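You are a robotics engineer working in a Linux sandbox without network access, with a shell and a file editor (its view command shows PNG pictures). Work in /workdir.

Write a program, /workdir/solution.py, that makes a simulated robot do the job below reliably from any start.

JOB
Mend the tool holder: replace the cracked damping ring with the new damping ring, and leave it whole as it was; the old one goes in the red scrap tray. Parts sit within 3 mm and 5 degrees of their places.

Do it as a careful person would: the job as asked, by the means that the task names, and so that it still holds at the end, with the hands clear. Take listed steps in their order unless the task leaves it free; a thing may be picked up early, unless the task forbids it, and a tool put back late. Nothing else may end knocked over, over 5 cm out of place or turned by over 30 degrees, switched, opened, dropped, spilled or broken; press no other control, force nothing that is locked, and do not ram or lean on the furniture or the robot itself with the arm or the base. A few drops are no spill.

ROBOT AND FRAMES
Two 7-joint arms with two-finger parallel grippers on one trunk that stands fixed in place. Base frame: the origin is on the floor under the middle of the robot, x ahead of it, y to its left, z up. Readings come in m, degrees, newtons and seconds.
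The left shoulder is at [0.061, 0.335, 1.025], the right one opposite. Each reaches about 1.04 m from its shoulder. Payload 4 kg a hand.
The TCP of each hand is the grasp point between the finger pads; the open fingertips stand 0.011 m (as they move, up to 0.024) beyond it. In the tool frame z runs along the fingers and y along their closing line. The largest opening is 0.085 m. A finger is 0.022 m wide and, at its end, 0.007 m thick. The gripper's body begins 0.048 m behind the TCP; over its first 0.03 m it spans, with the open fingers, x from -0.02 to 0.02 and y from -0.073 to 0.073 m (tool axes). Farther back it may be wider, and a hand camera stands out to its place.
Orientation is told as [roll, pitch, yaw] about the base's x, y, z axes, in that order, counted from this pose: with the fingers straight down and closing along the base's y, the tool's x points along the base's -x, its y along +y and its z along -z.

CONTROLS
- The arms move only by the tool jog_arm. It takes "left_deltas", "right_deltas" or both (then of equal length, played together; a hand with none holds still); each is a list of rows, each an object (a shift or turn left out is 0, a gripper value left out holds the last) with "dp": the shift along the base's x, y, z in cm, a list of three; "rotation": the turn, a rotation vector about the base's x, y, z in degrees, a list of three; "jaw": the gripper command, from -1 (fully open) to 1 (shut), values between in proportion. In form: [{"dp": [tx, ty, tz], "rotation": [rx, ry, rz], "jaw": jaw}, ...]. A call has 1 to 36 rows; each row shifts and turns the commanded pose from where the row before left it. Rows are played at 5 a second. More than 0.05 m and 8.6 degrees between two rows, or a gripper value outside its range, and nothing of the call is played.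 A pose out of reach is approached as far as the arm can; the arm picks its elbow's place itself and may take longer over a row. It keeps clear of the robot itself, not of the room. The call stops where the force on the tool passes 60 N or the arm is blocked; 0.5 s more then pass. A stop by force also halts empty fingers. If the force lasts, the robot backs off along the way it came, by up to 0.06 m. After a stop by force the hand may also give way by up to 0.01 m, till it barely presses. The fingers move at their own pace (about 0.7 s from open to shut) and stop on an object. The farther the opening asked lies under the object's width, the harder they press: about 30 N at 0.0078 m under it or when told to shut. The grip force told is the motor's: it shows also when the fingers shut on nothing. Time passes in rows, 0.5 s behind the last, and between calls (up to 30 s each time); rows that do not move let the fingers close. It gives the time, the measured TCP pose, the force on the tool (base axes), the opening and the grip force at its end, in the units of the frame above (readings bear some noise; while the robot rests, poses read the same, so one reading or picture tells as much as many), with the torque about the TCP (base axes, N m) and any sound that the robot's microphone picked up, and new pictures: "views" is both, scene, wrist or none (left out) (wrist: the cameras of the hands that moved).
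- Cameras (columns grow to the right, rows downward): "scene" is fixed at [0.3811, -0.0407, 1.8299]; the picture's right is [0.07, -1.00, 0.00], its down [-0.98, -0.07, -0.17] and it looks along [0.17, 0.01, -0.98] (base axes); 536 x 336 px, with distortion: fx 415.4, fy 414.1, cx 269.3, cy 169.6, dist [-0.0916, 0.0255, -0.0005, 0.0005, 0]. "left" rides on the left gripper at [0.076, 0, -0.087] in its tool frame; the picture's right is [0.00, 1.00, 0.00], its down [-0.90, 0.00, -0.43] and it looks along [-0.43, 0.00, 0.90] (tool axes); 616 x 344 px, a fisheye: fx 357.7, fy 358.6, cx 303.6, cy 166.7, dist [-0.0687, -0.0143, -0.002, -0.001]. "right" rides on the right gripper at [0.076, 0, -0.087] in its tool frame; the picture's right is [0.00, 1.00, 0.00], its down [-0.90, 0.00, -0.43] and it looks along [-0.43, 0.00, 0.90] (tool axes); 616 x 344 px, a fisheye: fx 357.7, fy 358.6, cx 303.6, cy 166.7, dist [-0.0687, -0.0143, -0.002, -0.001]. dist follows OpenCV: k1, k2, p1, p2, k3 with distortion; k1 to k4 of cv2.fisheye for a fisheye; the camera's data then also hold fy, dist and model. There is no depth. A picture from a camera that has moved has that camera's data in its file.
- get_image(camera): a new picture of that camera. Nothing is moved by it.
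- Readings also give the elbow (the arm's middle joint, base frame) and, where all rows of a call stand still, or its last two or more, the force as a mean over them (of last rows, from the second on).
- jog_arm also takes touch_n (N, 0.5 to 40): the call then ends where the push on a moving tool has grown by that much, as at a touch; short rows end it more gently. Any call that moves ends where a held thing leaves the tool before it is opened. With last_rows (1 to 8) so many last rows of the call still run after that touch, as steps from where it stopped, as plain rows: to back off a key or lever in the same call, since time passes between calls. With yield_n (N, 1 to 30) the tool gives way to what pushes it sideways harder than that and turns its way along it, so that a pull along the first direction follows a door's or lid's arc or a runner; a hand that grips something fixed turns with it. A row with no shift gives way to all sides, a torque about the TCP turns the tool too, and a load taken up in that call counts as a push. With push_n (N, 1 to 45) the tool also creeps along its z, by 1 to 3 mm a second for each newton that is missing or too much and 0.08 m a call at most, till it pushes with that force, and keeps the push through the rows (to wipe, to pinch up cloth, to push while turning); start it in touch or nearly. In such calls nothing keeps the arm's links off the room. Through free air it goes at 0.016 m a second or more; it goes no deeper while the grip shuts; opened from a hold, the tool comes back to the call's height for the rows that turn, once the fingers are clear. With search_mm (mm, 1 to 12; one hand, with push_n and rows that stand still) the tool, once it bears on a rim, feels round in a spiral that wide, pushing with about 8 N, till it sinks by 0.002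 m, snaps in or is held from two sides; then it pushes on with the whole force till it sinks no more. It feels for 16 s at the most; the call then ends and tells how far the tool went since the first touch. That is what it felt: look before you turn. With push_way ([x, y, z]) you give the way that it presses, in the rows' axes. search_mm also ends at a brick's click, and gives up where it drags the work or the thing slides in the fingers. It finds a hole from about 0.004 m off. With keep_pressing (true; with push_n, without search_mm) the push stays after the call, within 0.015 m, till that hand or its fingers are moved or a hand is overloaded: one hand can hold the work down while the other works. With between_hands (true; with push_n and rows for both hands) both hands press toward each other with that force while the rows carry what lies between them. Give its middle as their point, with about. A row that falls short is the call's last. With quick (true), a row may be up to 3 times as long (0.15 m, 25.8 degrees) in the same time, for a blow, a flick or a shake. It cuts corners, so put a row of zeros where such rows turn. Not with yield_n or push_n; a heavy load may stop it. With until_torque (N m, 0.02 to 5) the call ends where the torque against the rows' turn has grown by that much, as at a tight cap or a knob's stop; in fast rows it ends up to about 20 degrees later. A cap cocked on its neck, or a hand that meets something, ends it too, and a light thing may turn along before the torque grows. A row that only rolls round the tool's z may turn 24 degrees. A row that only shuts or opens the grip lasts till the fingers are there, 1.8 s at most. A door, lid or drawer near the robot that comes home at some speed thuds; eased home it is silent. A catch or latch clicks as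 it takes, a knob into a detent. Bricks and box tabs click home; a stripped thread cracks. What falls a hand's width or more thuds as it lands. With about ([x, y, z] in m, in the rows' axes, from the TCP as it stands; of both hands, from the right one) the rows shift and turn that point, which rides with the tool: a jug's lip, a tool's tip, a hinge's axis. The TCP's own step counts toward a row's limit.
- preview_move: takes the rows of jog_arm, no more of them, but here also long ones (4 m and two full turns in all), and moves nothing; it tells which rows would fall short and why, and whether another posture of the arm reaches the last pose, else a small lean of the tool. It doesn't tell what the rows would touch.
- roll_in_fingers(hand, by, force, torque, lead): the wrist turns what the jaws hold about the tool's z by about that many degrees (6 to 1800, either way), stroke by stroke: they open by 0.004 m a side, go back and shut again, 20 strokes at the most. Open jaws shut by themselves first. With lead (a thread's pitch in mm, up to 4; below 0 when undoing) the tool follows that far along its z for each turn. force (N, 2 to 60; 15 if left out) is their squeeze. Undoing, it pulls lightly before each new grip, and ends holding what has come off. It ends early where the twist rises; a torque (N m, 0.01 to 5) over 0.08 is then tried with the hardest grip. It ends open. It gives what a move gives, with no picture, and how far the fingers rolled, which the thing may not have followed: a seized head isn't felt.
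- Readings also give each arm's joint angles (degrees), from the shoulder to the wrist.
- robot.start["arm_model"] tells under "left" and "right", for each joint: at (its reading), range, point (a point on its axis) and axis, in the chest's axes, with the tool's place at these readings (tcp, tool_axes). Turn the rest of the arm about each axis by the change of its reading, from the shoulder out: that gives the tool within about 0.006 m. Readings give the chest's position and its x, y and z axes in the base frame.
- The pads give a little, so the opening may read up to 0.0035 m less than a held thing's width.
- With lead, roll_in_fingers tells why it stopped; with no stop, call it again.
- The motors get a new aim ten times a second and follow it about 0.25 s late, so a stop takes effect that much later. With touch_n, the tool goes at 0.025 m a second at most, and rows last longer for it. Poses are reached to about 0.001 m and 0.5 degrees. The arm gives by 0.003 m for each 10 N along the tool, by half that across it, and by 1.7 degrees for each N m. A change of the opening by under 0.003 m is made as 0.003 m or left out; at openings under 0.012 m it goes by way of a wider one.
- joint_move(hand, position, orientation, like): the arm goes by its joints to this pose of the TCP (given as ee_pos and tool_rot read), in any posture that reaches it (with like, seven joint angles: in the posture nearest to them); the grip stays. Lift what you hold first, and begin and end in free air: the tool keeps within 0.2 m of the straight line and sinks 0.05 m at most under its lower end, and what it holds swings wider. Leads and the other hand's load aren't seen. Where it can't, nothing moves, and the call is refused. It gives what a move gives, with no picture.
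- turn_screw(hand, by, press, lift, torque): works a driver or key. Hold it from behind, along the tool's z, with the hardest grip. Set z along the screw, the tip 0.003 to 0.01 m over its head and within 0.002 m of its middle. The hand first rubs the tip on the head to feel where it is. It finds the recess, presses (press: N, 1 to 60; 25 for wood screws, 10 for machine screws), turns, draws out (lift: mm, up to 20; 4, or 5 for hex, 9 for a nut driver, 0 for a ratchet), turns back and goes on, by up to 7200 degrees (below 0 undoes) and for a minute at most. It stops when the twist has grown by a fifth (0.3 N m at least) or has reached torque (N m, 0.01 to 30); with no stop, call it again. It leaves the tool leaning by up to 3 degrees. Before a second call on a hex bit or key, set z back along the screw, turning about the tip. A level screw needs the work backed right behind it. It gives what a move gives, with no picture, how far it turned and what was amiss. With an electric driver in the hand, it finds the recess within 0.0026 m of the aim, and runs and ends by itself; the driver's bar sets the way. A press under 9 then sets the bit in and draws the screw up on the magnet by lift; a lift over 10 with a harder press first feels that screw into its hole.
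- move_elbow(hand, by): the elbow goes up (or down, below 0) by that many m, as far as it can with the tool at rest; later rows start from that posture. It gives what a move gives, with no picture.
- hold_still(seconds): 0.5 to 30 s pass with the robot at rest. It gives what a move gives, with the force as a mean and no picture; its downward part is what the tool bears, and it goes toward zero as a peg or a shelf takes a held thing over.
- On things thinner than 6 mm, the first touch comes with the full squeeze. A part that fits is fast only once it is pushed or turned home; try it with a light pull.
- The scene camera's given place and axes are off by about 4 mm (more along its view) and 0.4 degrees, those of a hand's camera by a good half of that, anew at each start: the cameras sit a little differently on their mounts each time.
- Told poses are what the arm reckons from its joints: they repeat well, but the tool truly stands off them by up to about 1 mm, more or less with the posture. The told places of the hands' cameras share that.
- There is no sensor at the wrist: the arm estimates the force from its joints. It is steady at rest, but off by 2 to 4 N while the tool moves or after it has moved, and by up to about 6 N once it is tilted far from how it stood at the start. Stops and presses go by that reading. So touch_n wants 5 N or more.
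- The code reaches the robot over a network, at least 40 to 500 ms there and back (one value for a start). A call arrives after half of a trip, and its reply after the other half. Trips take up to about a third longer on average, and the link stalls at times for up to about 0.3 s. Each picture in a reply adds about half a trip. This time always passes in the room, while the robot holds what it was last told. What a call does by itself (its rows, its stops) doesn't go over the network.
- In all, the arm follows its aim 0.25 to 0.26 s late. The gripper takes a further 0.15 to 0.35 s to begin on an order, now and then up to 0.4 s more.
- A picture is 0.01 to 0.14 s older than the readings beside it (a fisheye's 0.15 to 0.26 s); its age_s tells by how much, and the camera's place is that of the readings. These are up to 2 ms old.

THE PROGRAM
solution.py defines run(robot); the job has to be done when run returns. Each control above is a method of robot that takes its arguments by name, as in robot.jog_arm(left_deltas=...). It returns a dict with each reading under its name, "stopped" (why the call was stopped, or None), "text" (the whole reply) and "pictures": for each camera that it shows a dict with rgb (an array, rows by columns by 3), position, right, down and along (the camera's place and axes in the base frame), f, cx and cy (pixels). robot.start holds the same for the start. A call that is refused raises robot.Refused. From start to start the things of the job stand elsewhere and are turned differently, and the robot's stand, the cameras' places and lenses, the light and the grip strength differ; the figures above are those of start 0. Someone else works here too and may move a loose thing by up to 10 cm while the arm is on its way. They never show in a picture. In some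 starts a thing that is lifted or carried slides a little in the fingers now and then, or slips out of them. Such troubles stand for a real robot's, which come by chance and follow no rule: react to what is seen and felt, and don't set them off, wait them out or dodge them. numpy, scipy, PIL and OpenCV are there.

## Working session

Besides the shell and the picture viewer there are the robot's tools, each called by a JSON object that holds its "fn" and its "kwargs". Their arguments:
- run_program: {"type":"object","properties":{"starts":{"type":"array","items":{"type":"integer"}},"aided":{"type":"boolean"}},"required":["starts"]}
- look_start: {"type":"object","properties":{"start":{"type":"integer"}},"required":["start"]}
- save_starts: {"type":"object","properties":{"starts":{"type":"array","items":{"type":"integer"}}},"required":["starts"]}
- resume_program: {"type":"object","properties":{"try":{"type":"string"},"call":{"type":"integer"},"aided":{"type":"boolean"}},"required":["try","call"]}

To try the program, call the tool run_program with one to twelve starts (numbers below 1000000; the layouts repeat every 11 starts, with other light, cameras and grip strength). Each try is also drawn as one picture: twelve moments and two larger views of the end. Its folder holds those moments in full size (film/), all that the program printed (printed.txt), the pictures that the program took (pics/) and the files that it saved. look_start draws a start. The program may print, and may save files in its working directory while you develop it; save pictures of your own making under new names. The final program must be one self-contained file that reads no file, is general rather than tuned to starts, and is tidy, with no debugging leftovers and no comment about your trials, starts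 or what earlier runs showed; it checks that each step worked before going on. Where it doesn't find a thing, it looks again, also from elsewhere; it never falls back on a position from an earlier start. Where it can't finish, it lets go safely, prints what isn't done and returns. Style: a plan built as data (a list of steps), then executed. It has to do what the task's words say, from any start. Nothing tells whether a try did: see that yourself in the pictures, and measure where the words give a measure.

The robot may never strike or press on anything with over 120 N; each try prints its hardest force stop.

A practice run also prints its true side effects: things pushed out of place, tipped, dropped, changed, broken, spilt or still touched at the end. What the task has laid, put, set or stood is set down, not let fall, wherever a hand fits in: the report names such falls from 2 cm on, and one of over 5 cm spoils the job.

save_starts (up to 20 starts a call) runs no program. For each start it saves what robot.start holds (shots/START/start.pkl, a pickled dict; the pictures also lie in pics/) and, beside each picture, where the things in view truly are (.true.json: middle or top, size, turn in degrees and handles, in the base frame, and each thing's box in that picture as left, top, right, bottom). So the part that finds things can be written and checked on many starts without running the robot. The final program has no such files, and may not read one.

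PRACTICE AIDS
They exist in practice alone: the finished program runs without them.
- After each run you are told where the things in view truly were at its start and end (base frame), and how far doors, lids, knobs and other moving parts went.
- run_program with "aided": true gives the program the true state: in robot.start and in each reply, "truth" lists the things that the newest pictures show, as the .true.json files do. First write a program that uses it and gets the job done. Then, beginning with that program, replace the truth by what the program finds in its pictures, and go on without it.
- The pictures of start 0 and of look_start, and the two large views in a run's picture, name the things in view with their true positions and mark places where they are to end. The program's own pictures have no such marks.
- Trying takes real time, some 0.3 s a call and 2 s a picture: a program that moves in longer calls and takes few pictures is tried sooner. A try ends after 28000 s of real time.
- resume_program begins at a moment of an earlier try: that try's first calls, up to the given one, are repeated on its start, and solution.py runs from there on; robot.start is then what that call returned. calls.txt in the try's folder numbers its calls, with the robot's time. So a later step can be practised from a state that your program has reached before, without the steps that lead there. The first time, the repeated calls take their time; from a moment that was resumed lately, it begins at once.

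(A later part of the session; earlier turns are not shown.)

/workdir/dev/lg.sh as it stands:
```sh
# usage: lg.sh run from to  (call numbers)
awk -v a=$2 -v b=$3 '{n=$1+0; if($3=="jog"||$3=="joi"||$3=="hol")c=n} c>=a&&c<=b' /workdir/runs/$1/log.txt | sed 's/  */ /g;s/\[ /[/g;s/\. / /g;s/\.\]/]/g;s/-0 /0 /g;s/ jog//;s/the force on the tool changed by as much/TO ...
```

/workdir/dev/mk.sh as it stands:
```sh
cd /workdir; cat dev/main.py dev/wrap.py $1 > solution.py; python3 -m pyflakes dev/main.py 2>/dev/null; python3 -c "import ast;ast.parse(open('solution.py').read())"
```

View /workdir/runs/024_start9/film.png

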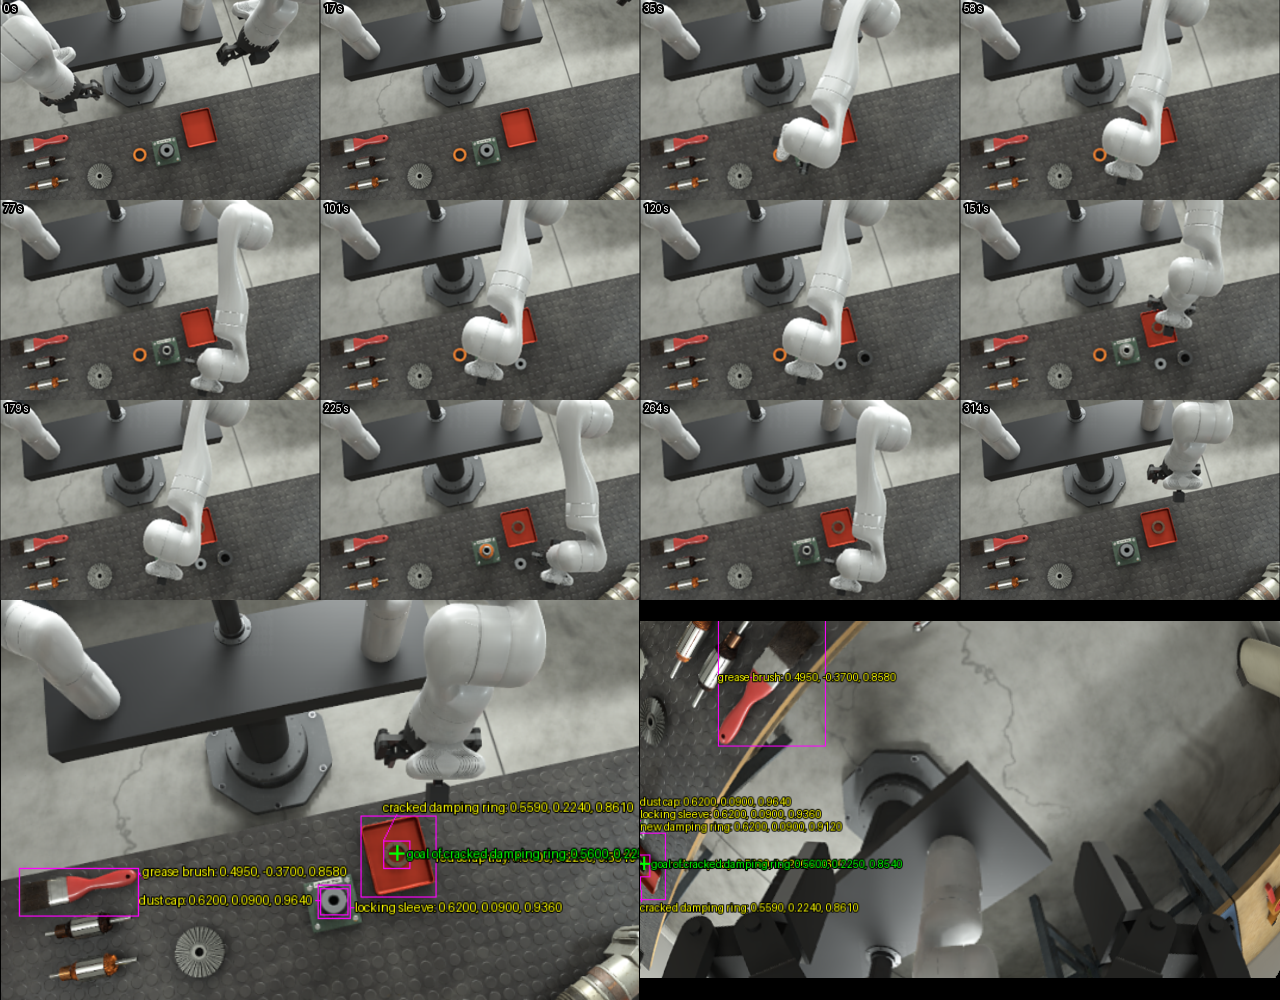

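```bash
cd /workdir && for r in 024_start2 024_start9 024_start4 024_start10; do echo "## $r"; n=$(grep -n '== take new ring' runs/$r/log.txt | head -1 | cut -d: -f1); m=$(grep -n '== fit locking' runs/$r/log.txt | head -1 | cut -d: -f1); sed -n "$((n+14)),${m}p" runs/$r/log.txt | sed 's/  */ /g;s/\[ /[/g;s/\. / /g;s/\.\]/]/g;s/-0 /0 /g;s/ jog//;s/the force on the tool changed by as much/TOUCH/;'"s/{'views': 'wrist'}/V/;s/'touch_n': /t/" | cut -c1-140; done
```

```text
## 024_start2
 92 194.1 [545.8 -438.4 1012.7] [0 0 164] F [0 -1 -2] w 42.2 gf 2.7 V 
 HELD new ring [3.97, 3.97] [-1.6 0 18 ] lean 0 [544.3 -437.9 994.7] tilt 1 dir 22 ERR [-0.7 0.1 -0.3] ttilt 0
 93 196.8 [432.8 -447 1014.7] [0 0 163] F [1 1 -0] w 42.2 gf 2.9 
 T new damping ring [0.432, -0.447, 0.997] yaw -149.0 tilt 0
 94 198.0 [433.1 -446.9 1014.5] [0 0 164] F [1 1 -0] w 42.2 gf 2.9 V 
 HELD new ring [3.91, 3.91] [-1.6 0 17.6] lean 0 [431.5 -446.4 996.9] tilt 1 dir 11 ERR [-0.5 0.6 -0.1] ttilt 0
 95 200.2 [432.8 -446.8 1000.6] [0 0 164] F [-1 1 1] w 42.2 gf 2.8 
 T new damping ring [0.432, -0.447, 0.983] yaw -149.0 tilt 0
 96 201.5 [432.9 -446.9 1000.9] [0 0 164] F [-1 1 1] w 42.2 gf 3.1 V 
 HELD new ring [3.9, 3.9] [-1.8 0 18.3] lean 0 [431.1 -446.4 982.6] tilt 2 dir 37 ERR [-0.9 0.6 -0.4] ttilt 0
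 97 203.2 [433.4 -446.9 996.2] [0 0 164] F [0 0 2] w 42.2 gf 2.8 
 T new damping ring [0.432, -0.447, 0.979] yaw -149.0 tilt 0
 98 206.7 [432.8 -445.5 966.4] [0 0 164] F [0 1 1] w 48.0 gf 29.4 {t12} TOUCH 
 T new damping ring [0.432, -0.446, 0.95] yaw -148.0 tilt 8
 99 208.2 [432.8 -445.5 965.9] [0 0 164] F [-3 2 2] w 48.0 gf 29.2 {t12} TOUCH 
100 209.8 [433.6 -447 965.9] [0 0 164] F [0 -1 1] w 64.0 gf 0.0 
101 211.2 [433.1 -446.6 1001.9] [0 0 164] F [0 -2 -1] w 64.0 gf 0.1 
102 212.9 [431.4 -444.7 1008.6] [0 0 164] F [0 0 -0] w 64.0 gf 0.0 
103 214.1 [431.4 -444.8 1008.5] [0 0 164] F [0 0 -0] w 64.0 gf 0.0 V 
 REC new ring [3.26] [431.9 -446.3 950.2] tilt 7 dir -6 ERR [-0.1 -1.3 1.2] ttilt 7
 SEARCH new ring 1 3.26@432,-446,950/7 3.26@432,-446,950/7 3.26@432,-446,950/7 3.26@432,-446,950/7
104 218.9 [432 -446.7 1008.5] [0 0 164] F [-1 0 -2] w 64.0 gf 0.1 
105 220.1 [432 -446.6 1008.6] [0 0 164] F [-2 1 -2] w 64.0 gf 0.1 V 
106 224.1 [431.6 -446.6 1008.8] [0 0 73] F [0 0 -0] w 64.0 gf 0.0 
107 225.3 [431.7 -446.6 1008.8] [0 0 73] F [0 0 -0] w 64.0 gf 0.1 V 
 SEARCH new ring 2 3.21@432,-446,950/6 3.20@432,-446,950/6 3.20@432,-446,951/6 3.19@432,-446,950/6
 INSPECT new ring [431.8 -446.3 950.5] tilt 6 dir -26 ERR [-0.2 -1.3 1.5] ttilt 7
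== push_along_spindle new ring
108 231.7 [431.7 -446.6 1008.8] [0 0 73] F [0 0 -0] w 35.8 gf 0.0 
109 237.4 [431.9 -446.8 1002.5] [0 0 -116] F [-1 1 1] w 35.8 gf 0.0 
110 241.4 [431.9 -446.6 942.1] [0 0 -116] F [0 0 0] w 35.8 gf 0.0 {t18} 
 T new damping ring [0.431, -0.445, 0.912] yaw -150.0 tilt 0
111 243.0 [431.8 -446.4 1002.4] [0 0 -116] F [0 -1 -1] w 35.8 gf 0.0 
112 244.6 [431.9 -446.4 1002.4] [0 0 -116] F [0 -1 -1] w 74.9 gf 0.0 
113 248.2 [431.9 -446.8 1008.9] [0 0 163] F [-1 1 -0] w 74.9 gf 0.0 
114 249.4 [431.9 -446.7 1008.8] [0 0 163] F [-1 1 -0] w 74.9 gf 0.0 V 
 REC new ring [2.43, 2.49] [431.6 -446.2 909.8] tilt 0 dir 0 ERR [0.6 -1.2 -2.2] ttilt 0
== fit locking sleeve
## 024_start9
 92 173.5 [610.1 -4.1 1013 ] [0 0 111] F [1 -1 -0] w 40.3 gf 3.9 V 
 HELD new ring [4.01, 4.01] [0.1 0 17.6] lean 0 [610.1 -4.1 995.4] tilt 1 dir -86 ERR [-0.9 1.9 0.4] ttilt 0
 93 176.0 [618.9 91.4 1015 ] [0 0 156] F [1 -2 -1] w 40.3 gf 3.8 
 T new damping ring [0.621, 0.091, 0.997] yaw -43.0 tilt 0
 94 177.0 [618.9 91.1 1014.9] [0 0 156] F [1 -2 -1] w 40.3 gf 4.2 V 
 HELD new ring [3.5, 3.5] [0.5 0 17.5] lean 0 [619.4 90.8 997.4] tilt 0 dir -11 ERR [-1.6 0.8 0.4] ttilt 0
 95 178.9 [619.2 91.2 1000.5] [0 0 156] F [0 -1 1] w 40.3 gf 4.2 
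 T new damping ring [0.621, 0.09, 0.983] yaw -43.0 tilt 0
 96 179.9 [618.2 91 1000.9] [0 0 156] F [1 0 -0] w 40.3 gf 4.3 
 97 180.9 [618.3 91 1001 ] [0 0 156] F [1 0 -0] w 40.3 gf 3.7 V 
 HELD new ring [3.61, 3.61] [0.2 0 17.6] lean 0 [618.5 91 983.4] tilt 0 dir -44 ERR [-1.5 1 0.4] ttilt 0
 98 182.6 [618.7 90.6 995.9] [0 0 156] F [0 0 0] w 40.3 gf 4.5 
 T new damping ring [0.621, 0.09, 0.978] yaw -42.0 tilt 0
 99 187.8 [617.8 90.5 937.2] [0 0 156] F [0 -1 -1] w 47.7 gf 32.7 {t12} TOUCH 
 T new damping ring [0.62, 0.09, 0.921] yaw -42.0 tilt 4
100 189.0 [617.8 90.5 936.8] [0 0 156] F [-5 1 6] w 47.7 gf 32.0 {t12} 
101 190.6 [618.1 90.3 936.5] [0 0 156] F [0 -1 1] w 64.9 gf 0.0 
102 192.2 [618.9 90.3 997.1] [0 0 156] F [1 0 -1] w 64.9 gf 0.0 
103 193.0 [619 90.3 1002.3] [0 0 156] F [1 0 -2] w 64.9 gf 0.2 
104 194.2 [617.6 90.8 1008.7] [0 0 156] F [1 0 -1] w 64.9 gf 0.1 
105 195.2 [617.6 90.8 1008.6] [0 0 156] F [1 0 -1] w 64.9 gf 0.1 V 
 REC new ring [2.2, 2.06] [619.1 90.9 920.9] tilt 0 dir 0 ERR [-0.9 0.9 0.9] ttilt 4
== push_along_spindle new ring
106 196.8 [617.6 90.8 1008.7] [0 0 156] F [1 0 -1] w 35.7 gf 0.1 
107 197.9 [618.7 90.7 1002 ] [0 0 156] F [1 0 2] w 35.7 gf 0.0 
108 201.5 [619.1 91 943.4] [0 0 156] F [1 -1 2] w 35.7 gf 0.2 {t18} 
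 T new damping ring [0.62, 0.09, 0.912] yaw -43.0 tilt 0
109 202.9 [619.2 91.2 1002.9] [0 0 156] F [-1 0 -2] w 35.7 gf 0.1 
110 204.3 [619.2 91.2 1002.8] [0 0 156] F [-1 -1 -2] w 75.6 gf 0.1 
111 205.5 [619 90.6 1008.4] [0 0 156] F [0 -1 -1] w 75.6 gf 0.2 
112 206.5 [619 90.5 1008.3] [0 0 156] F [0 -1 -1] w 75.6 gf 0.1 V 
 REC new ring [2.29, 2.1] [619.1 90.9 910.7] tilt 0 dir 0 ERR [-0.9 0.9 -1.3] ttilt 0
== fit locking sleeve
## 024_start4
 92 195.1 [491.2 -173.6 1011.8] [0 0 -152] F [1 2 -1] w 43.3 gf 1.9 V 
 HELD new ring [4.4, 4.4] [-0.5 0 17.2] lean 0 [490.8 -173.9 994.6] tilt 1 dir 97 ERR [-1.2 -0.9 -0.4] ttilt 0
 93 197.9 [570 -60.2 1014.2] [0 0 -152] F [-1 2 -2] w 43.3 gf 2.3 
 T new damping ring [0.57, -0.06, 0.997] yaw -21.0 tilt 0
 94 199.1 [570 -60.2 1014.2] [0 0 -152] F [-2 2 -2] w 43.3 gf 2.2 V 
 HELD new ring [4.37, 4.37] [-0.8 0 16.3] lean 0 [569.4 -60.6 997.9] tilt 1 dir 97 ERR [-0.6 -0.6 0.9] ttilt 0
 95 201.2 [569.3 -60.8 999.4] [0 0 -152] F [2 2 0] w 43.3 gf 2.6 
 T new damping ring [0.57, -0.06, 0.982] yaw -21.0 tilt 0
 96 202.4 [570.2 -60 999.6] [0 0 -152] F [1 1 1] w 43.3 gf 2.4 
 97 203.6 [570.2 -60 999.7] [0 0 -152] F [1 1 1] w 43.3 gf 2.1 V 
 HELD new ring [4.34, 4.34] [-1 0 16.5] lean 0 [569.2 -60.4 983.2] tilt 1 dir 64 ERR [-1.8 -0.4 0.2] ttilt 1
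 98 205.6 [569.7 -60 994.7] [0 0 -152] F [2 1 1] w 43.3 gf 2.6 
 T new damping ring [0.57, -0.059, 0.978] yaw -21.0 tilt 0
 99 210.8 [570.2 -59.8 929 ] [0 0 -152] F [0 0 1] w 47.6 gf 11.7 {t12} 
 T new damping ring [0.57, -0.06, 0.917] yaw -23.0 tilt 2
100 212.2 [570.3 -59.8 929.3] [0 0 -152] F [0 1 1] w 64.0 gf 0.1 
 T new damping ring [0.57, -0.06, 0.912] yaw -23.0 tilt 0
101 214.0 [569.7 -60.1 1002.7] [0 0 -152] F [1 0 -2] w 64.0 gf 0.1 
102 215.6 [569.7 -60.5 1007.4] [0 0 -152] F [1 1 -1] w 64.0 gf 0.0 
103 216.8 [569.7 -60.5 1007.5] [0 0 -152] F [1 1 -1] w 64.0 gf 0.0 V 
 REC new ring [2.64, 2.62] [569.1 -60.7 911 ] tilt 0 dir 0 ERR [-0.9 -0.7 -1 ] ttilt 0
== fit locking sleeve
## 024_start10
 92 167.5 [482.9 -111.8 1011.5] [0 0 152] F [-1 -2 -1] w 42.7 gf 2.5 V 
 HELD new ring [3.86, 3.86] [-0.1 0 15.3] lean 0 [482.8 -111.6 996.2] tilt 2 dir 36 ERR [-2.2 0.4 0.2] ttilt 0
 93 170.4 [619.1 40.7 1012.8] [0 0 152] F [-2 0 -1] w 42.7 gf 2.4 
 T new damping ring [0.621, 0.041, 0.997] yaw -104.0 tilt 0
 94 171.3 [619.2 40.3 1012.5] [0 0 152] F [-2 0 -1] w 42.7 gf 1.7 V 
 HELD new ring [3.86, 3.84] [-0.4 0 16 ] lean 0 [618.8 40.5 996.5] tilt 1 dir -10 ERR [-2.2 0.5 -0.5] ttilt 0
 95 173.1 [619.2 39.9 999.4] [0 0 152] F [-2 -1 -0] w 42.7 gf 2.1 
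 T new damping ring [0.621, 0.04, 0.984] yaw -104.0 tilt 0
 96 174.1 [619.6 40.4 997.9] [0 0 151] F [-1 -1 -1] w 42.7 gf 2.8 
 T new damping ring [0.621, 0.04, 0.982] yaw -104.0 tilt 1
 97 175.0 [619.5 40.6 999.4] [0 0 152] F [-1 0 -1] w 42.7 gf 2.5 
 T new damping ring [0.621, 0.04, 0.984] yaw -104.0 tilt 1
 98 176.2 [619.6 40.6 999.2] [0 0 152] F [-1 0 -2] w 42.7 gf 2.1 V 
 HELD new ring [3.91, 3.91] [-0.1 0 15.6] lean 0 [619.5 40.6 983.6] tilt 2 dir 75 ERR [-1.5 0.6 -0.4] ttilt 1
 99 177.8 [618.5 40.7 994 ] [0 0 151] F [-1 0 0] w 42.7 gf 2.5 
 T new damping ring [0.62, 0.04, 0.978] yaw -104.0 tilt 0
100 178.7 [619.3 39.7 992.9] [0 0 152] F [-2 -2 -1] w 42.7 gf 2.0 
101 179.7 [618.6 40.5 994.1] [0 1 152] F [-2 -2 -1] w 42.7 gf 2.4 
102 184.9 [618.3 40.5 927.6] [0 0 152] F [-1 0 -1] w 47.5 gf 15.3 {t12} 
 T new damping ring [0.62, 0.04, 0.912] yaw -104.0 tilt 0
103 186.0 [618.3 40.5 927.4] [0 0 151] F [-1 0 -0] w 63.6 gf 0.1 
104 187.6 [618.6 40.4 1001.9] [0 1 151] F [0 -1 -2] w 63.6 gf 0.0 
105 188.7 [618.1 41 1008.4] [0 0 152] F [-2 0 -1] w 63.6 gf 0.0 
106 189.7 [618 40.8 1008.8] [0 0 152] F [-2 -1 -2] w 63.6 gf 0.1 V 
 REC new ring [2.39, 2.3] [618.9 40.4 911.4] tilt 0 dir 0 ERR [-1.1 0.4 -0.6] ttilt 0
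== fit locking sleeve
```

```bash
cd /workdir && sh dev/mk.sh dev/f1.py && tail -1 solution.py
```

```text
_P={'dust cap':0.5,'locking sleeve':0.5,'new ring':0.3,'cracked ring':0.3};_MAXF=3
```

{"fn": "run_program", "kwargs": {"starts": [9,2,6,1,8,3], "aided": true}}

```text
start 9: the program ran to its end; ended at 379 s after 245 calls; force stops 0; side effects: none; picture: runs/025_start9/film.png
truly, at the start (base frame, m): new damping ring middle [0.611, -0.006, 0.857], turned -88.0 degrees; locking sleeve middle [0.62, 0.09, 0.936], turned -90.0 degrees; dust cap middle [0.62, 0.09, 0.964], turned -90.0 degrees; cracked damping ring middle [0.62, 0.09, 0.912], turned -90.0 degrees; scrap tray top [0.56, 0.225, 0.854], turned -90.0 degrees; red scrap tray middle [0.56, 0.225, 0.861], turned -90.0 degrees; face gear middle [0.655, -0.16, 0.857], turned -90.0 degrees; scorched armature middle [0.57, -0.35, 0.871], turned -90.0 degrees; grease brush middle [0.495, -0.37, 0.858], turned -90.0 degrees; new armature middle [0.645, -0.35, 0.871], turned -90.0 degrees; ball bearing started in its seat middle [0.775, -0.2, 0.872], slid to 0.0 (shut 0.0, open 0.006); motor end shield middle [0.775, -0.2, 0.86], turned -90.0 degrees
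truly, at the end (base frame, m): new damping ring middle [0.62, 0.09, 0.912], turned -46.0 degrees; locking sleeve middle [0.62, 0.09, 0.936], turned -89.0 degrees; dust cap middle [0.62, 0.09, 0.964], turned -136.0 degrees; cracked damping ring middle [0.559, 0.224, 0.861], turned -88.0 degrees; scrap tray top [0.56, 0.225, 0.854], turned -90.0 degrees; red scrap tray middle [0.56, 0.225, 0.861], turned -90.0 degrees; grease brush middle [0.495, -0.37, 0.858], turned -90.0 degrees
truly, parts that move: ball bearing started in its seat slides from 0 (shut) to 6 (open) mm: 0 at the start, 0 to 0 on the way, 0 at the end; press ram slides from 0 (shut) to 32 (open) mm: 0 at the start, 0 to 0 on the way, 0 at the end; crank gear in the case turns from 0 (shut) to 360 (open) degrees: -0 at the start, -0 to -0 on the way, -0 at the end; hammer armature turns from 0 (shut) to 360 (open) degrees: -0 at the start, -0 to -0 on the way, -0 at the end
75s   the dust cap slipped out; trying again
116s   the locking sleeve slipped out; trying again
377s The holder is mended and the cracked ring is in the scrap tray.

start 2: the program ran to its end; ended at 574 s after 237 calls; force stops 0; side effects: none; picture: runs/025_start2/film.png
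truly, at the start (base frame, m): new damping ring middle [0.545, -0.438, 0.857], turned -149.0 degrees; locking sleeve middle [0.431, -0.445, 0.936], turned -135.0 degrees; dust cap middle [0.431, -0.445, 0.964], turned -135.0 degrees; cracked damping ring middle [0.431, -0.445, 0.912], turned -135.0 degrees; scrap tray top [0.484, -0.307, 0.854], turned -135.0 degrees; face gear middle [0.279, -0.647, 0.857], turned -135.0 degrees; press ram middle [0.509, -0.82, 1.042], slid to 0.0 (shut 0.0, open 0.032); red scrap tray middle [0.484, -0.307, 0.861], turned -135.0 degrees; ball bearing started in its seat middle [0.336, -0.76, 0.872], slid to 0.0 (shut 0.0, open 0.006); motor end shield middle [0.336, -0.76, 0.86], turned -135.0 degrees; press lever middle [0.522, -0.903, 1.176], turned to -0.0 degrees (shut 0.0, open 140.0)
truly, at the end (base frame, m): new damping ring middle [0.545, -0.438, 0.857], turned -149.0 degrees; locking sleeve middle [0.431, -0.445, 0.936], turned -135.0 degrees; dust cap middle [0.313, -0.535, 0.87], turned 74.0 degrees; cracked damping ring middle [0.431, -0.445, 0.912], turned -135.0 degrees; scrap tray top [0.484, -0.307, 0.854], turned -135.0 degrees; press ram middle [0.509, -0.82, 1.042], slid to 0.0 (shut 0.0, open 0.032); face gear middle [0.279, -0.647, 0.857], turned -135.0 degrees; ball bearing started in its seat middle [0.336, -0.76, 0.872], slid to 0.0 (shut 0.0, open 0.006); motor end shield middle [0.336, -0.76, 0.86], turned -135.0 degrees; red scrap tray middle [0.484, -0.307, 0.861], turned -135.0 degrees; new armature middle [0.138, -0.774, 0.871], turned -135.0 degrees; scorched armature middle [0.085, -0.721, 0.871], turned -135.0 degrees
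truly, parts that move: press ram slides from 0 (shut) to 32 (open) mm: 0 at the start, 0 to 0 on the way, 0 at the end; ball bearing started in its seat slides from 0 (shut) to 6 (open) mm: 0 at the start, 0 to 0 on the way, 0 at the end; press lever turns from 0 (shut) to 140 (open) degrees: -0 at the start, -0 to -0 on the way, -0 at the end; fuse test key slides from 0 (shut) to 2 (open) mm: -0 at the start, -0 to -0 on the way, -0 at the end; armature tester switch turns from -9 (shut) to 9 (open) degrees: -9 at the start, -9 to -9 on the way, -9 at the end
80s   the dust cap slipped out; trying again
127s   the dust cap slipped out; trying again
568s Stopped: the dust cap is nowhere to be seen. Not done: take off the dust cap; take off the locking sleeve; put the cracked ring in the scrap tray; fit the new ring; fit the locking sleeve; fit the dust cap; press the dust cap home; see that the cracked ring is still in the tray.

start 6: the program ran to its end; ended at 483 s after 257 calls; force stops 0; side effects: none; picture: runs/025_start6/film.png
truly, at the start (base frame, m): new damping ring middle [0.658, 0.04, 0.857], turned 140.0 degrees; locking sleeve middle [0.67, 0.14, 0.936], turned -90.0 degrees; dust cap middle [0.67, 0.14, 0.964], turned -90.0 degrees; cracked damping ring middle [0.67, 0.14, 0.912], turned -90.0 degrees; scrap tray top [0.61, 0.275, 0.854], turned -90.0 degrees; red scrap tray middle [0.61, 0.275, 0.861], turned -90.0 degrees; grease brush middle [0.545, -0.32, 0.858], turned -90.0 degrees; scorched armature middle [0.62, -0.3, 0.871], turned -90.0 degrees; face gear middle [0.705, -0.11, 0.857], turned -90.0 degrees
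truly, at the end (base frame, m): new damping ring middle [0.67, 0.14, 0.912], turned -164.0 degrees; locking sleeve middle [0.67, 0.14, 0.936], turned -96.0 degrees; dust cap middle [0.67, 0.14, 0.964], turned -93.0 degrees; cracked damping ring middle [0.607, 0.271, 0.861], turned -93.0 degrees; scrap tray top [0.61, 0.275, 0.854], turned -90.0 degrees; red scrap tray middle [0.61, 0.275, 0.861], turned -90.0 degrees
truly, parts that move: ball bearing started in its seat slides from 0 (shut) to 6 (open) mm: 0 at the start, 0 to 0 on the way, 0 at the end; press ram slides from 0 (shut) to 32 (open) mm: 0 at the start, 0 to 0 on the way, 0 at the end; hammer armature turns from 0 (shut) to 360 (open) degrees: -0 at the start, -0 to -0 on the way, -0 at the end; crank gear in the case turns from 0 (shut) to 360 (open) degrees: -0 at the start, -0 to -0 on the way, -0 at the end; fuse test key slides from 0 (shut) to 2 (open) mm: -0 at the start, -0 to -0 on the way, -0 at the end
91s   the dust cap slipped out; trying again
144s   the locking sleeve slipped out; trying again
191s   the locking sleeve slipped out; trying again
335s   the locking sleeve slipped out; trying again
480s The holder is mended and the cracked ring is in the scrap tray.

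start 1: the program ran to its end; ended at 434 s after 269 calls; force stops 0; side effects: none; picture: runs/025_start1/film.png
truly, at the start (base frame, m): new damping ring middle [0.607, 0.001, 0.857], turned -71.0 degrees; locking sleeve middle [0.52, -0.01, 0.936], turned -90.0 degrees; dust cap middle [0.52, -0.01, 0.964], turned -90.0 degrees; cracked damping ring middle [0.52, -0.01, 0.912], turned -90.0 degrees; scrap tray top [0.46, 0.125, 0.854], turned -90.0 degrees; red scrap tray middle [0.46, 0.125, 0.861], turned -90.0 degrees; face gear middle [0.555, -0.26, 0.857], turned -90.0 degrees; scorched armature middle [0.47, -0.45, 0.871], turned -90.0 degrees
truly, at the end (base frame, m): new damping ring middle [0.52, -0.01, 0.912], turned -69.0 degrees; locking sleeve middle [0.52, -0.01, 0.936], turned -88.0 degrees; dust cap middle [0.52, -0.01, 0.965], turned -87.0 degrees; cracked damping ring middle [0.458, 0.122, 0.861], turned -89.0 degrees; scrap tray top [0.46, 0.125, 0.854], turned -90.0 degrees; red scrap tray middle [0.46, 0.125, 0.861], turned -90.0 degrees; face gear middle [0.555, -0.26, 0.857], turned -90.0 degrees; ball bearing started in its seat middle [0.675, -0.3, 0.872], slid to 0.0 (shut 0.0, open 0.006); motor end shield middle [0.675, -0.3, 0.86], turned -90.0 degrees; press ram middle [0.84, -0.22, 1.042], slid to 0.0 (shut 0.0, open 0.032); scorched armature middle [0.47, -0.45, 0.871], turned -90.0 degrees
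truly, parts that move: ball bearing started in its seat slides from 0 (shut) to 6 (open) mm: 0 at the start, 0 to 0 on the way, 0 at the end; press ram slides from 0 (shut) to 32 (open) mm: 0 at the start, 0 to 0 on the way, 0 at the end; press lever turns from 0 (shut) to 140 (open) degrees: -0 at the start, -0 to -0 on the way, -0 at the end; fuse test key slides from 0 (shut) to 2 (open) mm: -0 at the start, -0 to -0 on the way, -0 at the end; armature tester switch turns from -9 (shut) to 9 (open) degrees: -9 at the start, -9 to -9 on the way, -9 at the end
81s   the dust cap slipped out; trying again
124s   the locking sleeve slipped out; trying again
230s   the fingers missed the new ring; trying again
431s Stopped: the dust cap doesn't snap home. Not done: press the dust cap home; see that the cracked ring is still in the tray.

start 8: the program ran to its end; ended at 352 s after 229 calls; force stops 0; side effects: none; picture: runs/025_start8/film.png
truly, at the start (base frame, m): new damping ring middle [0.434, -0.528, 0.857], turned -119.0 degrees; locking sleeve middle [0.537, -0.481, 0.936], turned -135.0 degrees; dust cap middle [0.537, -0.481, 0.964], turned -135.0 degrees; cracked damping ring middle [0.537, -0.481, 0.912], turned -135.0 degrees; scrap tray top [0.59, -0.343, 0.854], turned -135.0 degrees; red scrap tray middle [0.59, -0.343, 0.861], turned -135.0 degrees; face gear middle [0.385, -0.682, 0.857], turned -135.0 degrees
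truly, at the end (base frame, m): new damping ring middle [0.537, -0.481, 0.912], turned -119.0 degrees; locking sleeve middle [0.537, -0.481, 0.936], turned -138.0 degrees; dust cap middle [0.537, -0.481, 0.964], turned -133.0 degrees; cracked damping ring middle [0.586, -0.346, 0.861], turned -137.0 degrees; scrap tray top [0.59, -0.343, 0.854], turned -135.0 degrees; red scrap tray middle [0.59, -0.343, 0.861], turned -135.0 degrees; face gear middle [0.385, -0.682, 0.857], turned -135.0 degrees
truly, parts that move: ball bearing started in its seat slides from 0 (shut) to 6 (open) mm: 0 at the start, 0 to 0 on the way, 0 at the end; press ram slides from 0 (shut) to 32 (open) mm: 0 at the start, 0 to 0 on the way, 0 at the end; fuse test key slides from 0 (shut) to 2 (open) mm: -0 at the start, -0 to -0 on the way, -0 at the end; armature tester switch turns from -9 (shut) to 9 (open) degrees: -9 at the start, -9 to -9 on the way, -9 at the end
73s   the dust cap slipped out; trying again
113s   the locking sleeve slipped out; trying again
350s The holder is mended and the cracked ring is in the scrap tray.

start 3: the program ran to its end; ended at 420 s after 181 calls; force stops 0; side effects: none; picture: runs/025_start3/film.png
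truly, at the start (base frame, m): new damping ring middle [0.562, 0.015, 0.857], turned 50.0 degrees; locking sleeve middle [0.62, 0.14, 0.936], turned -90.0 degrees; dust cap middle [0.62, 0.14, 0.964], turned -90.0 degrees; scrap tray top [0.56, 0.275, 0.854], turned -90.0 degrees; red scrap tray middle [0.56, 0.275, 0.861], turned -90.0 degrees; face gear middle [0.655, -0.11, 0.857], turned -90.0 degrees; grease brush middle [0.495, -0.32, 0.858], turned -90.0 degrees; scorched armature middle [0.57, -0.3, 0.871], turned -90.0 degrees; new armature middle [0.645, -0.3, 0.871], turned -90.0 degrees
truly, at the end (base frame, m): new damping ring middle [0.562, 0.015, 0.857], turned 50.0 degrees; locking sleeve middle [0.62, 0.14, 0.936], turned -90.0 degrees; dust cap middle [0.698, 0.226, 0.87], turned -171.0 degrees; cracked damping ring middle [0.62, 0.14, 0.912], turned -90.0 degrees; scrap tray top [0.56, 0.275, 0.854], turned -90.0 degrees; face gear middle [0.655, -0.11, 0.857], turned -90.0 degrees; ball bearing started in its seat middle [0.775, -0.15, 0.872], slid to 0.0 (shut 0.0, open 0.006); motor end shield middle [0.775, -0.15, 0.86], turned -90.0 degrees; new armature middle [0.645, -0.3, 0.871], turned -90.0 degrees; scorched armature middle [0.57, -0.3, 0.871], turned -90.0 degrees; press ram middle [0.94, -0.07, 1.042], slid to 0.0 (shut 0.0, open 0.032); grease brush middle [0.495, -0.32, 0.858], turned -90.0 degrees; fuse test key middle [0.771, -0.356, 0.88], slid to -0.0 (shut 0.0, open 0.002); red scrap tray middle [0.56, 0.275, 0.861], turned -90.0 degrees; press lever middle [1.007, -0.12, 1.176], turned to -0.0 degrees (shut 0.0, open 140.0); armature tester switch middle [0.879, -0.344, 0.885], turned to -9.0 degrees (shut -9.0, open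 9.0)
truly, parts that move: ball bearing started in its seat slides from 0 (shut) to 6 (open) mm: 0 at the start, 0 to 0 on the way, 0 at the end; press ram slides from 0 (shut) to 32 (open) mm: 0 at the start, 0 to 0 on the way, 0 at the end; crank gear in the case turns from 0 (shut) to 360 (open) degrees: -0 at the start, -0 to -0 on the way, -0 at the end; press lever turns from 0 (shut) to 140 (open) degrees: -0 at the start, -0 to -0 on the way, -0 at the end; fuse test key slides from 0 (shut) to 2 (open) mm: -0 at the start, -0 to -0 on the way, -0 at the end; armature tester switch turns from -9 (shut) to 9 (open) degrees: -9 at the start, -9 to -9 on the way, -9 at the end
88s   the dust cap slipped out; trying again
411s Stopped: the dust cap is nowhere to be seen. Not done: take off the dust cap; take off the locking sleeve; put the cracked ring in the scrap tray; fit the new ring; fit the locking sleeve; fit the dust cap; press the dust cap home; see that the cracked ring is still in the tray.
```

```bash
cd /workdir && grep -nE 'FAULT|SEARCH|INSPECT|REC|CHANGES|PREVIEW|T dust' runs/025_start3/log.txt | cut -c1-170 | head -40; echo; grep -nE 'FAULT|SEARCH|INSPECT|REC|CHANGES|PREVIEW|T dust' runs/025_start2/log.txt | cut -c1-170 | head -40
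```

```text
6:    SEARCH dust cap 1 2.23@620,142,967/0 2.23@620,142,967/0 1.72@613,146,961/31 1.26@628,137,984/13
26:    REC dust cap [1.71, 1.67] [618.4 140.3 965.1] tilt 0 dir 0 ERR [-1.6  0.3  1.1] ttilt 0
33:!! FAULT dust cap 0 4
37:        T dust cap [0.62, 0.14, 0.986] yaw -90.0 tilt 0
40:!! FAULT dust cap 1 6
42:        T dust cap [0.693, 0.288, 0.86] yaw 56.0 tilt 180
48:    SEARCH dust cap 1 2.47@691,289,861/180 1.25@694,285,869/162 1.25@694,285,869/162 1.11@694,286,870/51
53:    SEARCH dust cap 2 2.36@691,289,861/180 2.36@691,289,861/180 2.36@691,289,861/180 2.36@691,289,861/180
54:    INSPECT dust cap [690.9 288.8 860.9] tilt 180 dir 0 ERR [-2.1  0.8  0.9] ttilt 180
60:    REC dust cap [2.06, 1.97] [690.7 288.8 860.9] tilt 180 dir 0 ERR [-2.3  0.8  0.9] ttilt 180
65:!! FAULT dust cap 1 4
69:        T dust cap [0.693, 0.289, 0.985] yaw 54.0 tilt 180
72:    PREVIEW left hand would fall short: row 7, 8, 9, 10, 11 (row 7: joint 6 at its end (1 is at the shoulder); short by 0.
74:        T dust cap [0.654, 0.291, 0.985] yaw 54.0 tilt 180
76:        T dust cap [0.658, 0.229, 0.997] yaw 169.0 tilt 90
78:        T dust cap [0.698, 0.225, 0.995] yaw 169.0 tilt 90
82:        T dust cap [0.698, 0.225, 1.008] yaw 169.0 tilt 90
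84:        T dust cap [0.698, 0.225, 1.008] yaw -171.0 tilt 93
86:        T dust cap [0.698, 0.225, 0.888] yaw -172.0 tilt 93
88:        T dust cap [0.698, 0.225, 0.87] yaw -172.0 tilt 93
90:        T dust cap [0.698, 0.226, 0.87] yaw -171.0 tilt 90
93:    PREVIEW left hand would fall short: row 3, 4, 5, 6, 7, 8, 9, 10 (row 3: joint 4, 6 at its end (1 is at the shoulder); 
94:    PREVIEW left hand would fall short: row 6 (row 6: joint 6 at its end (1 is at the shoulder); short by 0.003 m and 4.0 
99:    REC dust cap [0.69] None
100:    SEARCH dust cap 1 0.70@696,226,872/90 0.70@696,226,872/90 0.68@696,226,872/90 0.41@639,241,880/55
105:    SEARCH dust cap 2 0.71@696,226,872/90 0.71@696,226,872/90 0.67@696,227,872/90 0.31@622,148,962/171
106:    INSPECT dust cap None
109:    CHANGES [[688.7 219.6]]
112:    REC dust cap [0.75] None
113:    SEARCH dust cap 1 0.75@696,227,872/90 0.67@696,227,872/90 0.34@641,296,887/61 0.14@612,216,876/91
118:    SEARCH dust cap 2 0.72@697,226,872/90 0.72@697,226,872/90 0.66@696,227,872/90 0.06@627,150,965/146
119:    INSPECT dust cap None
122:    REC dust cap [0.83] None
123:    SEARCH dust cap 1 0.84@632,136,989/133 0.75@642,134,1005/23 0.59@640,135,1002/25 0.52@632,134,989/131
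128:    SEARCH dust cap 2 0.16@626,148,969/21 0.15@617,141,974/73 0.13@624,139,980/161 0.12@623,139,980/162
129:    INSPECT dust cap None
132:    REC dust cap [1.18] [695.8 225.2 871.9] tilt 90 dir -81 ERR [-2.2 -0.8  1.9] ttilt 90
133:    SEARCH dust cap 1 0.40@613,158,993/32 0.40@616,154,987/7 0.30@618,159,994/36 0.25@609,153,984/117
136:    REC dust cap [1.06] [696.9 225.1 871.9] tilt 90 dir -80 ERR [-1.1 -0.9  1.9] ttilt 90
137:    SEARCH dust cap 1 0.56@608,133,985/133 0.51@607,132,986/7 0.51@609,133,978/5 0.40@609,132,985/136

6:    SEARCH dust cap 1 2.02@430,-447,959/0 2.02@430,-447,959/0 2.02@430,-447,959/0 1.82@422,-445,950/29
25:    REC dust cap [1.64, 1.63] [ 431.7 -446.1  964.5] tilt 0 dir 0 ERR [ 0.7 -1.1  0.5] ttilt 0
33:        T dust cap [0.431, -0.446, 0.976] yaw -135.0 tilt 0
35:        T dust cap [0.431, -0.446, 1.0] yaw -135.0 tilt 0
38:!! FAULT dust cap 1 6
40:        T dust cap [0.474, -0.571, 0.86] yaw 169.0 tilt 180
46:    SEARCH dust cap 1 1.85@475,-571,861/180 1.85@475,-572,861/180 1.77@476,-572,863/178 1.02@478,-572,873/8
51:    SEARCH dust cap 2 1.77@474,-571,858/180 1.77@474,-571,859/180 1.77@474,-571,859/180 1.77@474,-571,859/180
52:    INSPECT dust cap [ 474.6 -571.5  860.6] tilt 180 dir 0 ERR [ 0.6 -0.5  0.6] ttilt 180
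58:    REC dust cap [1.64, 1.62] [ 474.3 -571.9  860.6] tilt 180 dir 0 ERR [ 0.3 -0.9  0.6] ttilt 180
64:        T dust cap [0.474, -0.571, 0.872] yaw 167.0 tilt 180
65:!! FAULT dust cap 1 9
67:        T dust cap [0.474, -0.569, 0.86] yaw 161.0 tilt 180
74:    SEARCH dust cap 1 1.80@475,-570,861/179 0.97@478,-571,873/8 0.92@473,-571,863/164 0.82@475,-569,866/155
79:    SEARCH dust cap 2 1.73@474,-570,858/180 1.73@474,-570,858/180 1.73@474,-570,858/180 1.73@474,-570,859/180
80:    INSPECT dust cap [ 474.7 -570.1  860.6] tilt 180 dir 0 ERR [ 0.7 -1.1  0.6] ttilt 180
86:    REC dust cap [1.79, 1.74] [ 473.9 -570.7  860.6] tilt 180 dir 0 ERR [-0.1 -1.7  0.6] ttilt 180
90:        T dust cap [0.474, -0.571, 0.86] yaw 162.0 tilt 180
92:!! FAULT dust cap 0 4
96:        T dust cap [0.475, -0.571, 0.985] yaw 163.0 tilt 180
100:        T dust cap [0.313, -0.535, 0.996] yaw 72.0 tilt 90
104:        T dust cap [0.313, -0.535, 1.009] yaw 73.0 tilt 90
107:        T dust cap [0.313, -0.535, 0.888] yaw 82.0 tilt 92
109:        T dust cap [0.312, -0.535, 0.87] yaw 82.0 tilt 92
115:    REC dust cap [1.09] [ 314.8 -536.5  871.6] tilt 90 dir 163 ERR [ 1.8 -1.5  1.6] ttilt 90
116:    SEARCH dust cap 1 1.09@315,-537,872/90 1.09@315,-537,872/90 1.00@315,-536,872/89 0.99@315,-536,872/90
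121:    SEARCH dust cap 2 0.80@314,-536,870/90 0.78@313,-536,870/90 0.78@313,-536,870/90 -0.24@316,-537,872/41
122:    INSPECT dust cap None
127:    SEARCH dust cap 2 0.45@288,-634,872/90 0.42@287,-633,872/90 0.41@296,-641,872/90 0.40@306,-650,861/178
128:    INSPECT dust cap None
131:    CHANGES [[ 320.  -527.5]
138:    REC dust cap [0.7] None
139:    SEARCH dust cap 1 0.77@313,-537,872/90 0.70@313,-537,872/90 0.70@313,-537,872/90 0.35@276,-611,872/90
144:    SEARCH dust cap 2 0.78@314,-536,870/90 0.78@314,-536,870/90 0.74@314,-536,870/90 0.74@314,-536,870/90
145:    INSPECT dust cap None
148:    REC dust cap [-0.0] None
149:    SEARCH dust cap 1 0.63@422,-454,967/160 0.61@416,-457,988/10 0.51@422,-455,969/38 0.25@425,-452,969/9
154:    SEARCH dust cap 2 0.03@432,-446,977/180 -0.15@432,-446,968/29 -0.15@442,-441,989/94 -0.18@441,-440,989/90
155:    INSPECT dust cap None
158:    REC dust cap [1.27] [ 311.4 -537.6  871.6] tilt 90 dir 163 ERR [-1.6 -2.6  1.6] ttilt 90
```

```bash
cd /workdir && sh dev/lg.sh 025_start1 18 34; echo ...; n=$(grep -n '== fit dust cap' runs/025_start1/log.txt | head -1 | cut -d: -f1); sed -n "$((n+14)),\$p" runs/025_start1/log.txt | sed 's/  */ /g;s/\[ /[/g;s/\. / /g;s/\.\]/]/g;s/-0 /0 /g;s/ jog//;s/the force on the tool changed by as much/TOUCH/;'"s/{'views': 'wrist'}/V/;s/'touch_n': /t/" | cut -c1-140
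```

```text
 18 54.7 [521.8 -10 999.8] [0 0 -144] F [0 0 0] w 20.0 gf 0.0 
 MEASURE [2.26, 2.25, 1.55, 1.69, 1.51, 0.86, 1.54, 1.29, 1.8, 1.8, 2.15, 2.15, 2.0, 2.0] 0.8506 [519.8 -9.7] [2.4 -0.8 -2.2]
== park dust cap
 19 55.8 [521.8 -10.3 1009.1] [0 0 -144] F [0 -1 -0] w 20.0 gf 0.2 
 20 57.4 [522 -10.8 1008.6] [0 0 -144] F [1 -1 -0] w 75.1 gf 0.1 
 21 58.8 [520.4 -9.2 1008.6] [0 0 -144] F [1 -2 -1] w 75.1 gf 0.0 
 22 59.9 [520.5 -9.1 1008.6] [0 0 -144] F [1 -2 -1] w 75.1 gf 0.0 V 
 REC dust cap [1.92, 1.92] [519.8 -9.7 964.2] tilt 0 dir 0 ERR [-0.2 0.3 0.2] ttilt 0
== take dust cap
 23 61.7 [520.5 -9.1 1008.6] [0 0 -144] F [1 -2 -1] w 60.0 gf 0.1 
 24 62.8 [519.1 -9.9 1008.5] [0 0 -144] F [1 -1 -1] w 60.0 gf 0.1 
 25 64.7 [519.2 -10.2 980 ] [0 0 -144] F [1 -2 0] w 60.0 gf 0.0 {t9} 
 26 66.7 [519.4 -10.2 980.3] [0 0 -144] F [1 -2 0] w 41.5 gf 23.4 
 27 68.1 [519.4 -10.2 980.3] [0 0 -144] F [1 -2 0] w 41.5 gf 23.2 
!! FAULT dust cap 0 4
 29 71.1 [519.4 -10 992.4] [0 0 -144] F [0 -2 -0] w 38.9 gf 11.6 the held thing left the tool 
 30 72.6 [519.4 -10 992.4] [0 0 -144] F [0 -2 -0] w 38.9 gf 12.2 
 31 73.7 [519.1 -10.1 1015.1] [0 0 -144] F [0 -1 -2] w 38.9 gf 11.7 pop 
 T dust cap [0.52, -0.01, 0.987] yaw -91.0 tilt 1
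 32 74.7 [519.3 -10.2 1014.7] [0 0 -144] F [0 -1 -2] w 38.9 gf 11.7 V 
 HELD dust cap [1.14, 1.24] [2.8 0 24.9] lean 0 [521.7 -8.6 989.8] tilt 1 dir -132 ERR [1.7 1.4 3.8] ttilt 1
 33 76.5 [519.1 -10.2 1024.4] [0 0 -144] F [0 -1 -1] w 38.9 gf 11.8 
 T dust cap [0.52, -0.01, 0.996] yaw -91.0 tilt 1
!! FAULT dust cap 2 6
...
173 352.9 [631.6 -71.7 888.6] [0 0 -144] F [0 -1 -1] w 38.0 gf 12.6 
 T dust cap [0.632, -0.072, 0.871] yaw -89.0 tilt 0
174 355.4 [632.1 -72.3 1015.2] [0 0 -144] F [1 -1 -1] w 38.0 gf 12.3 
 T dust cap [0.632, -0.073, 0.998] yaw -89.0 tilt 0
175 356.4 [632.3 -72.4 1015.7] [0 0 -144] F [1 -1 -1] w 38.0 gf 13.0 V 
 HELD dust cap [1.42, 1.4] [-1.1 0 18.9] lean 0 [631.3 -73 996.8] tilt 0 dir -5 ERR [-0.7 0 -1.2] ttilt 0
176 359.0 [520.8 -8.8 1020 ] [0 0 -144] F [0 -1 -0] w 38.0 gf 12.0 
 T dust cap [0.521, -0.009, 1.002] yaw -89.0 tilt 0
177 360.1 [520.9 -8.9 1020 ] [0 0 -144] F [0 -1 -0] w 38.0 gf 12.5 V 
 HELD dust cap [1.49, 1.48] [-0.1 0 18 ] lean 0 [520.8 -9 1002 ] tilt 1 dir -167 ERR [-0.2 0 0 ] ttilt 0
178 362.9 [519.5 -9.6 1004 ] [0 0 -144] F [1 0 -0] w 41.5 gf 23.7 
 T dust cap [0.519, -0.01, 0.987] yaw -89.0 tilt 0
179 364.0 [519.4 -9.2 1004.9] [0 0 -144] F [1 -1 -0] w 41.5 gf 23.2 
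180 365.0 [520.7 -9.5 1003.8] [0 0 -144] F [1 0 0] w 41.5 gf 23.9 
 T dust cap [0.52, -0.01, 0.987] yaw -89.0 tilt 0
181 366.1 [520.6 -9.5 1003.9] [0 0 -144] F [1 0 -0] w 41.5 gf 24.5 V 
 HELD dust cap [1.73, 1.73] [-0.6 0 17.4] lean 0 [520.1 -9.9 986.5] tilt 0 dir 58 ERR [0.1 0.1 -0.5] ttilt 0
182 367.7 [520.1 -9.4 999.1] [0 0 -144] F [1 -1 -1] w 41.5 gf 24.0 
 T dust cap [0.52, -0.009, 0.982] yaw -89.0 tilt 0
183 368.6 [520.1 -9.4 999.4] [0 0 -144] F [1 -1 -1] w 41.5 gf 23.8 
184 370.2 [520.1 -9.4 984 ] [0 0 -144] F [0 -1 0] w 41.5 gf 23.9 {t7} 
 T dust cap [0.52, -0.01, 0.967] yaw -89.0 tilt 0
185 371.5 [520 -9.4 984.5] [0 0 -144] F [0 -1 0] w 58.0 gf 0.1 
 T dust cap [0.52, -0.01, 0.965] yaw -87.0 tilt 0
186 372.6 [520 -9.4 1010.3] [0 0 -144] F [-1 0 -1] w 58.0 gf 0.0 
187 374.0 [520 -9.5 1010.2] [0 0 -144] F [-1 0 -1] w 74.8 gf 0.0 
188 375.3 [520.1 -9.5 1010.2] [0 0 -144] F [-1 0 -1] w 74.8 gf 0.1 
189 376.4 [519 -9.6 1009 ] [0 0 -144] F [0 0 -1] w 74.8 gf 0.1 
190 377.4 [519 -9.5 1009.1] [0 0 -144] F [0 0 -1] w 74.8 gf 0.1 V 
 REC dust cap [1.89, 1.85] [519.8 -9.7 965.7] tilt 0 dir 0 ERR [-0.2 0.3 0.7] ttilt 0
== press_home dust cap
191 379.2 [519.9 -9.9 1011.7] [0 0 -144] F [-1 1 -1] w 74.8 gf 0.1 
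192 380.9 [519.8 -10.1 1011.4] [0 0 -144] F [0 1 -1] w 19.7 gf 0.0 
193 383.1 [520.1 -10 999.3] [0 0 -144] F [0 0 1] w 19.7 gf 0.2 {t6} TOUCH snap 
194 385.8 [519.7 -9.6 999.1] [0 0 -144] F [-3 -3 19] w 20.3 gf 0.6 {'push_n': 20} 
195 388.4 [519.4 -9.2 998.9] [0 0 -144] F [-3 -2 20] w 20.0 gf 1.0 {'push_n': 20} 
196 389.5 [519.5 -9.3 999.4] [0 0 -144] F [-1 0 -1] w 19.7 gf 0.0 
== fit dust cap
197 390.4 [519.6 -10.2 1010.8] [0 0 -144] F [0 1 -1] w 19.7 gf 0.1 
198 392.0 [519.7 -10.3 1010.6] [0 0 -144] F [0 1 -0] w 74.8 gf 0.1 
199 393.4 [519.9 -9.2 1009.2] [0 0 -144] F [0 1 -1] w 74.8 gf 0.0 
200 394.5 [519.8 -10 1008.1] [0 0 -144] F [0 1 -1] w 74.8 gf 0.1 
201 395.5 [519.8 -10 1008 ] [0 0 -144] F [0 1 -1] w 74.8 gf 0.0 V 
 REC dust cap [1.9, 1.88] [519.8 -9.7 965.5] tilt 0 dir 0 ERR [-0.2 0.3 0.5] ttilt 0
202 397.3 [519.4 -9.7 1012.4] [0 0 -144] F [-1 2 -1] w 74.8 gf 0.0 
203 398.8 [519.4 -9.7 1012.1] [0 0 -144] F [-1 2 -1] w 20.3 gf 0.0 
204 400.9 [520.1 -9.7 999.3] [0 0 -144] F [0 -1 1] w 20.3 gf 0.2 {t6} TOUCH 
205 403.6 [519.8 -9.7 999.3] [0 1 -145] F [-4 -5 28] w 20.3 gf 3.0 {'push_n': 28} 
206 406.4 [519.9 -9.7 999.3] [0 1 -145] F [-3 -4 20] w 20.3 gf 3.1 {'push_n': 20} 
207 407.6 [519.7 -9.5 1001.1] [0 0 -145] F [0 -1 -0] w 29.6 gf 0.0 the held thing left the tool; the comman 
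== fit dust cap
208 408.4 [519.7 -9.7 1008.7] [0 0 -145] F [0 0 -1] w 19.7 gf 0.0 
209 410.1 [519.7 -9.7 1008.4] [0 0 -145] F [0 0 -1] w 75.1 gf 0.1 
210 411.4 [519.6 -9.7 1009.7] [0 0 -144] F [1 0 -0] w 75.1 gf 0.0 
211 412.5 [519.8 -9.6 1008.5] [0 0 -144] F [0 0 -0] w 75.1 gf 0.1 
212 413.6 [519.8 -9.6 1008.7] [0 0 -144] F [0 0 -0] w 75.1 gf 0.0 V 
 REC dust cap [1.93, 1.9] [519.8 -9.7 965.7] tilt 0 dir 0 ERR [-0.2 0.3 0.7] ttilt 0
213 415.5 [519.5 -9.7 1012.2] [0 0 -145] F [1 -1 0] w 75.1 gf 0.1 
214 417.0 [519.5 -9.7 1012 ] [0 0 -145] F [1 0 0] w 19.7 gf 0.0 
215 419.1 [520.3 -9.7 999.5] [0 0 -145] F [1 -2 2] w 19.7 gf 0.0 {t6} TOUCH 
216 421.8 [519.6 -9 999 ] [0 1 -145] F [-4 -6 35] w 21.5 gf 4.1 {'push_n': 35} 
217 424.4 [520 -9.3 999.1] [0 0 -145] F [-2 -4 20] w 20.3 gf 1.4 {'push_n': 20} 
218 425.4 [519.9 -9.5 999.4] [0 0 -145] F [1 -1 1] w 19.7 gf 0.1 the held thing left the tool; the comman 
== fit dust cap
219 426.2 [519.8 -9.6 1009.4] [0 0 -145] F [0 -1 0] w 19.7 gf 0.2 
220 427.9 [519.9 -9.7 1008.9] [0 0 -145] F [0 -1 0] w 75.1 gf 0.0 
221 429.3 [519.9 -9.6 1010 ] [0 0 -144] F [0 -1 0] w 75.1 gf 0.0 
222 430.4 [519.7 -9.6 1008.1] [0 0 -145] F [1 -1 1] w 75.1 gf 0.0 
223 431.4 [519.7 -9.6 1008 ] [0 0 -145] F [1 -1 1] w 75.1 gf 0.1 V 
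 REC dust cap [1.92, 1.87] [519.8 -9.7 966.1] tilt 0 dir 0 ERR [-0.2 0.3 1.1] ttilt 0
!! Stopped: the dust cap doesn't snap home Not done: press the dust cap home; see that the cracked ring is still in the tray.
224 434.2 [454.3 -56.7 1070.8] [0 0 -145] F [1 0 -0] w 75.1 gf 0.1 
```

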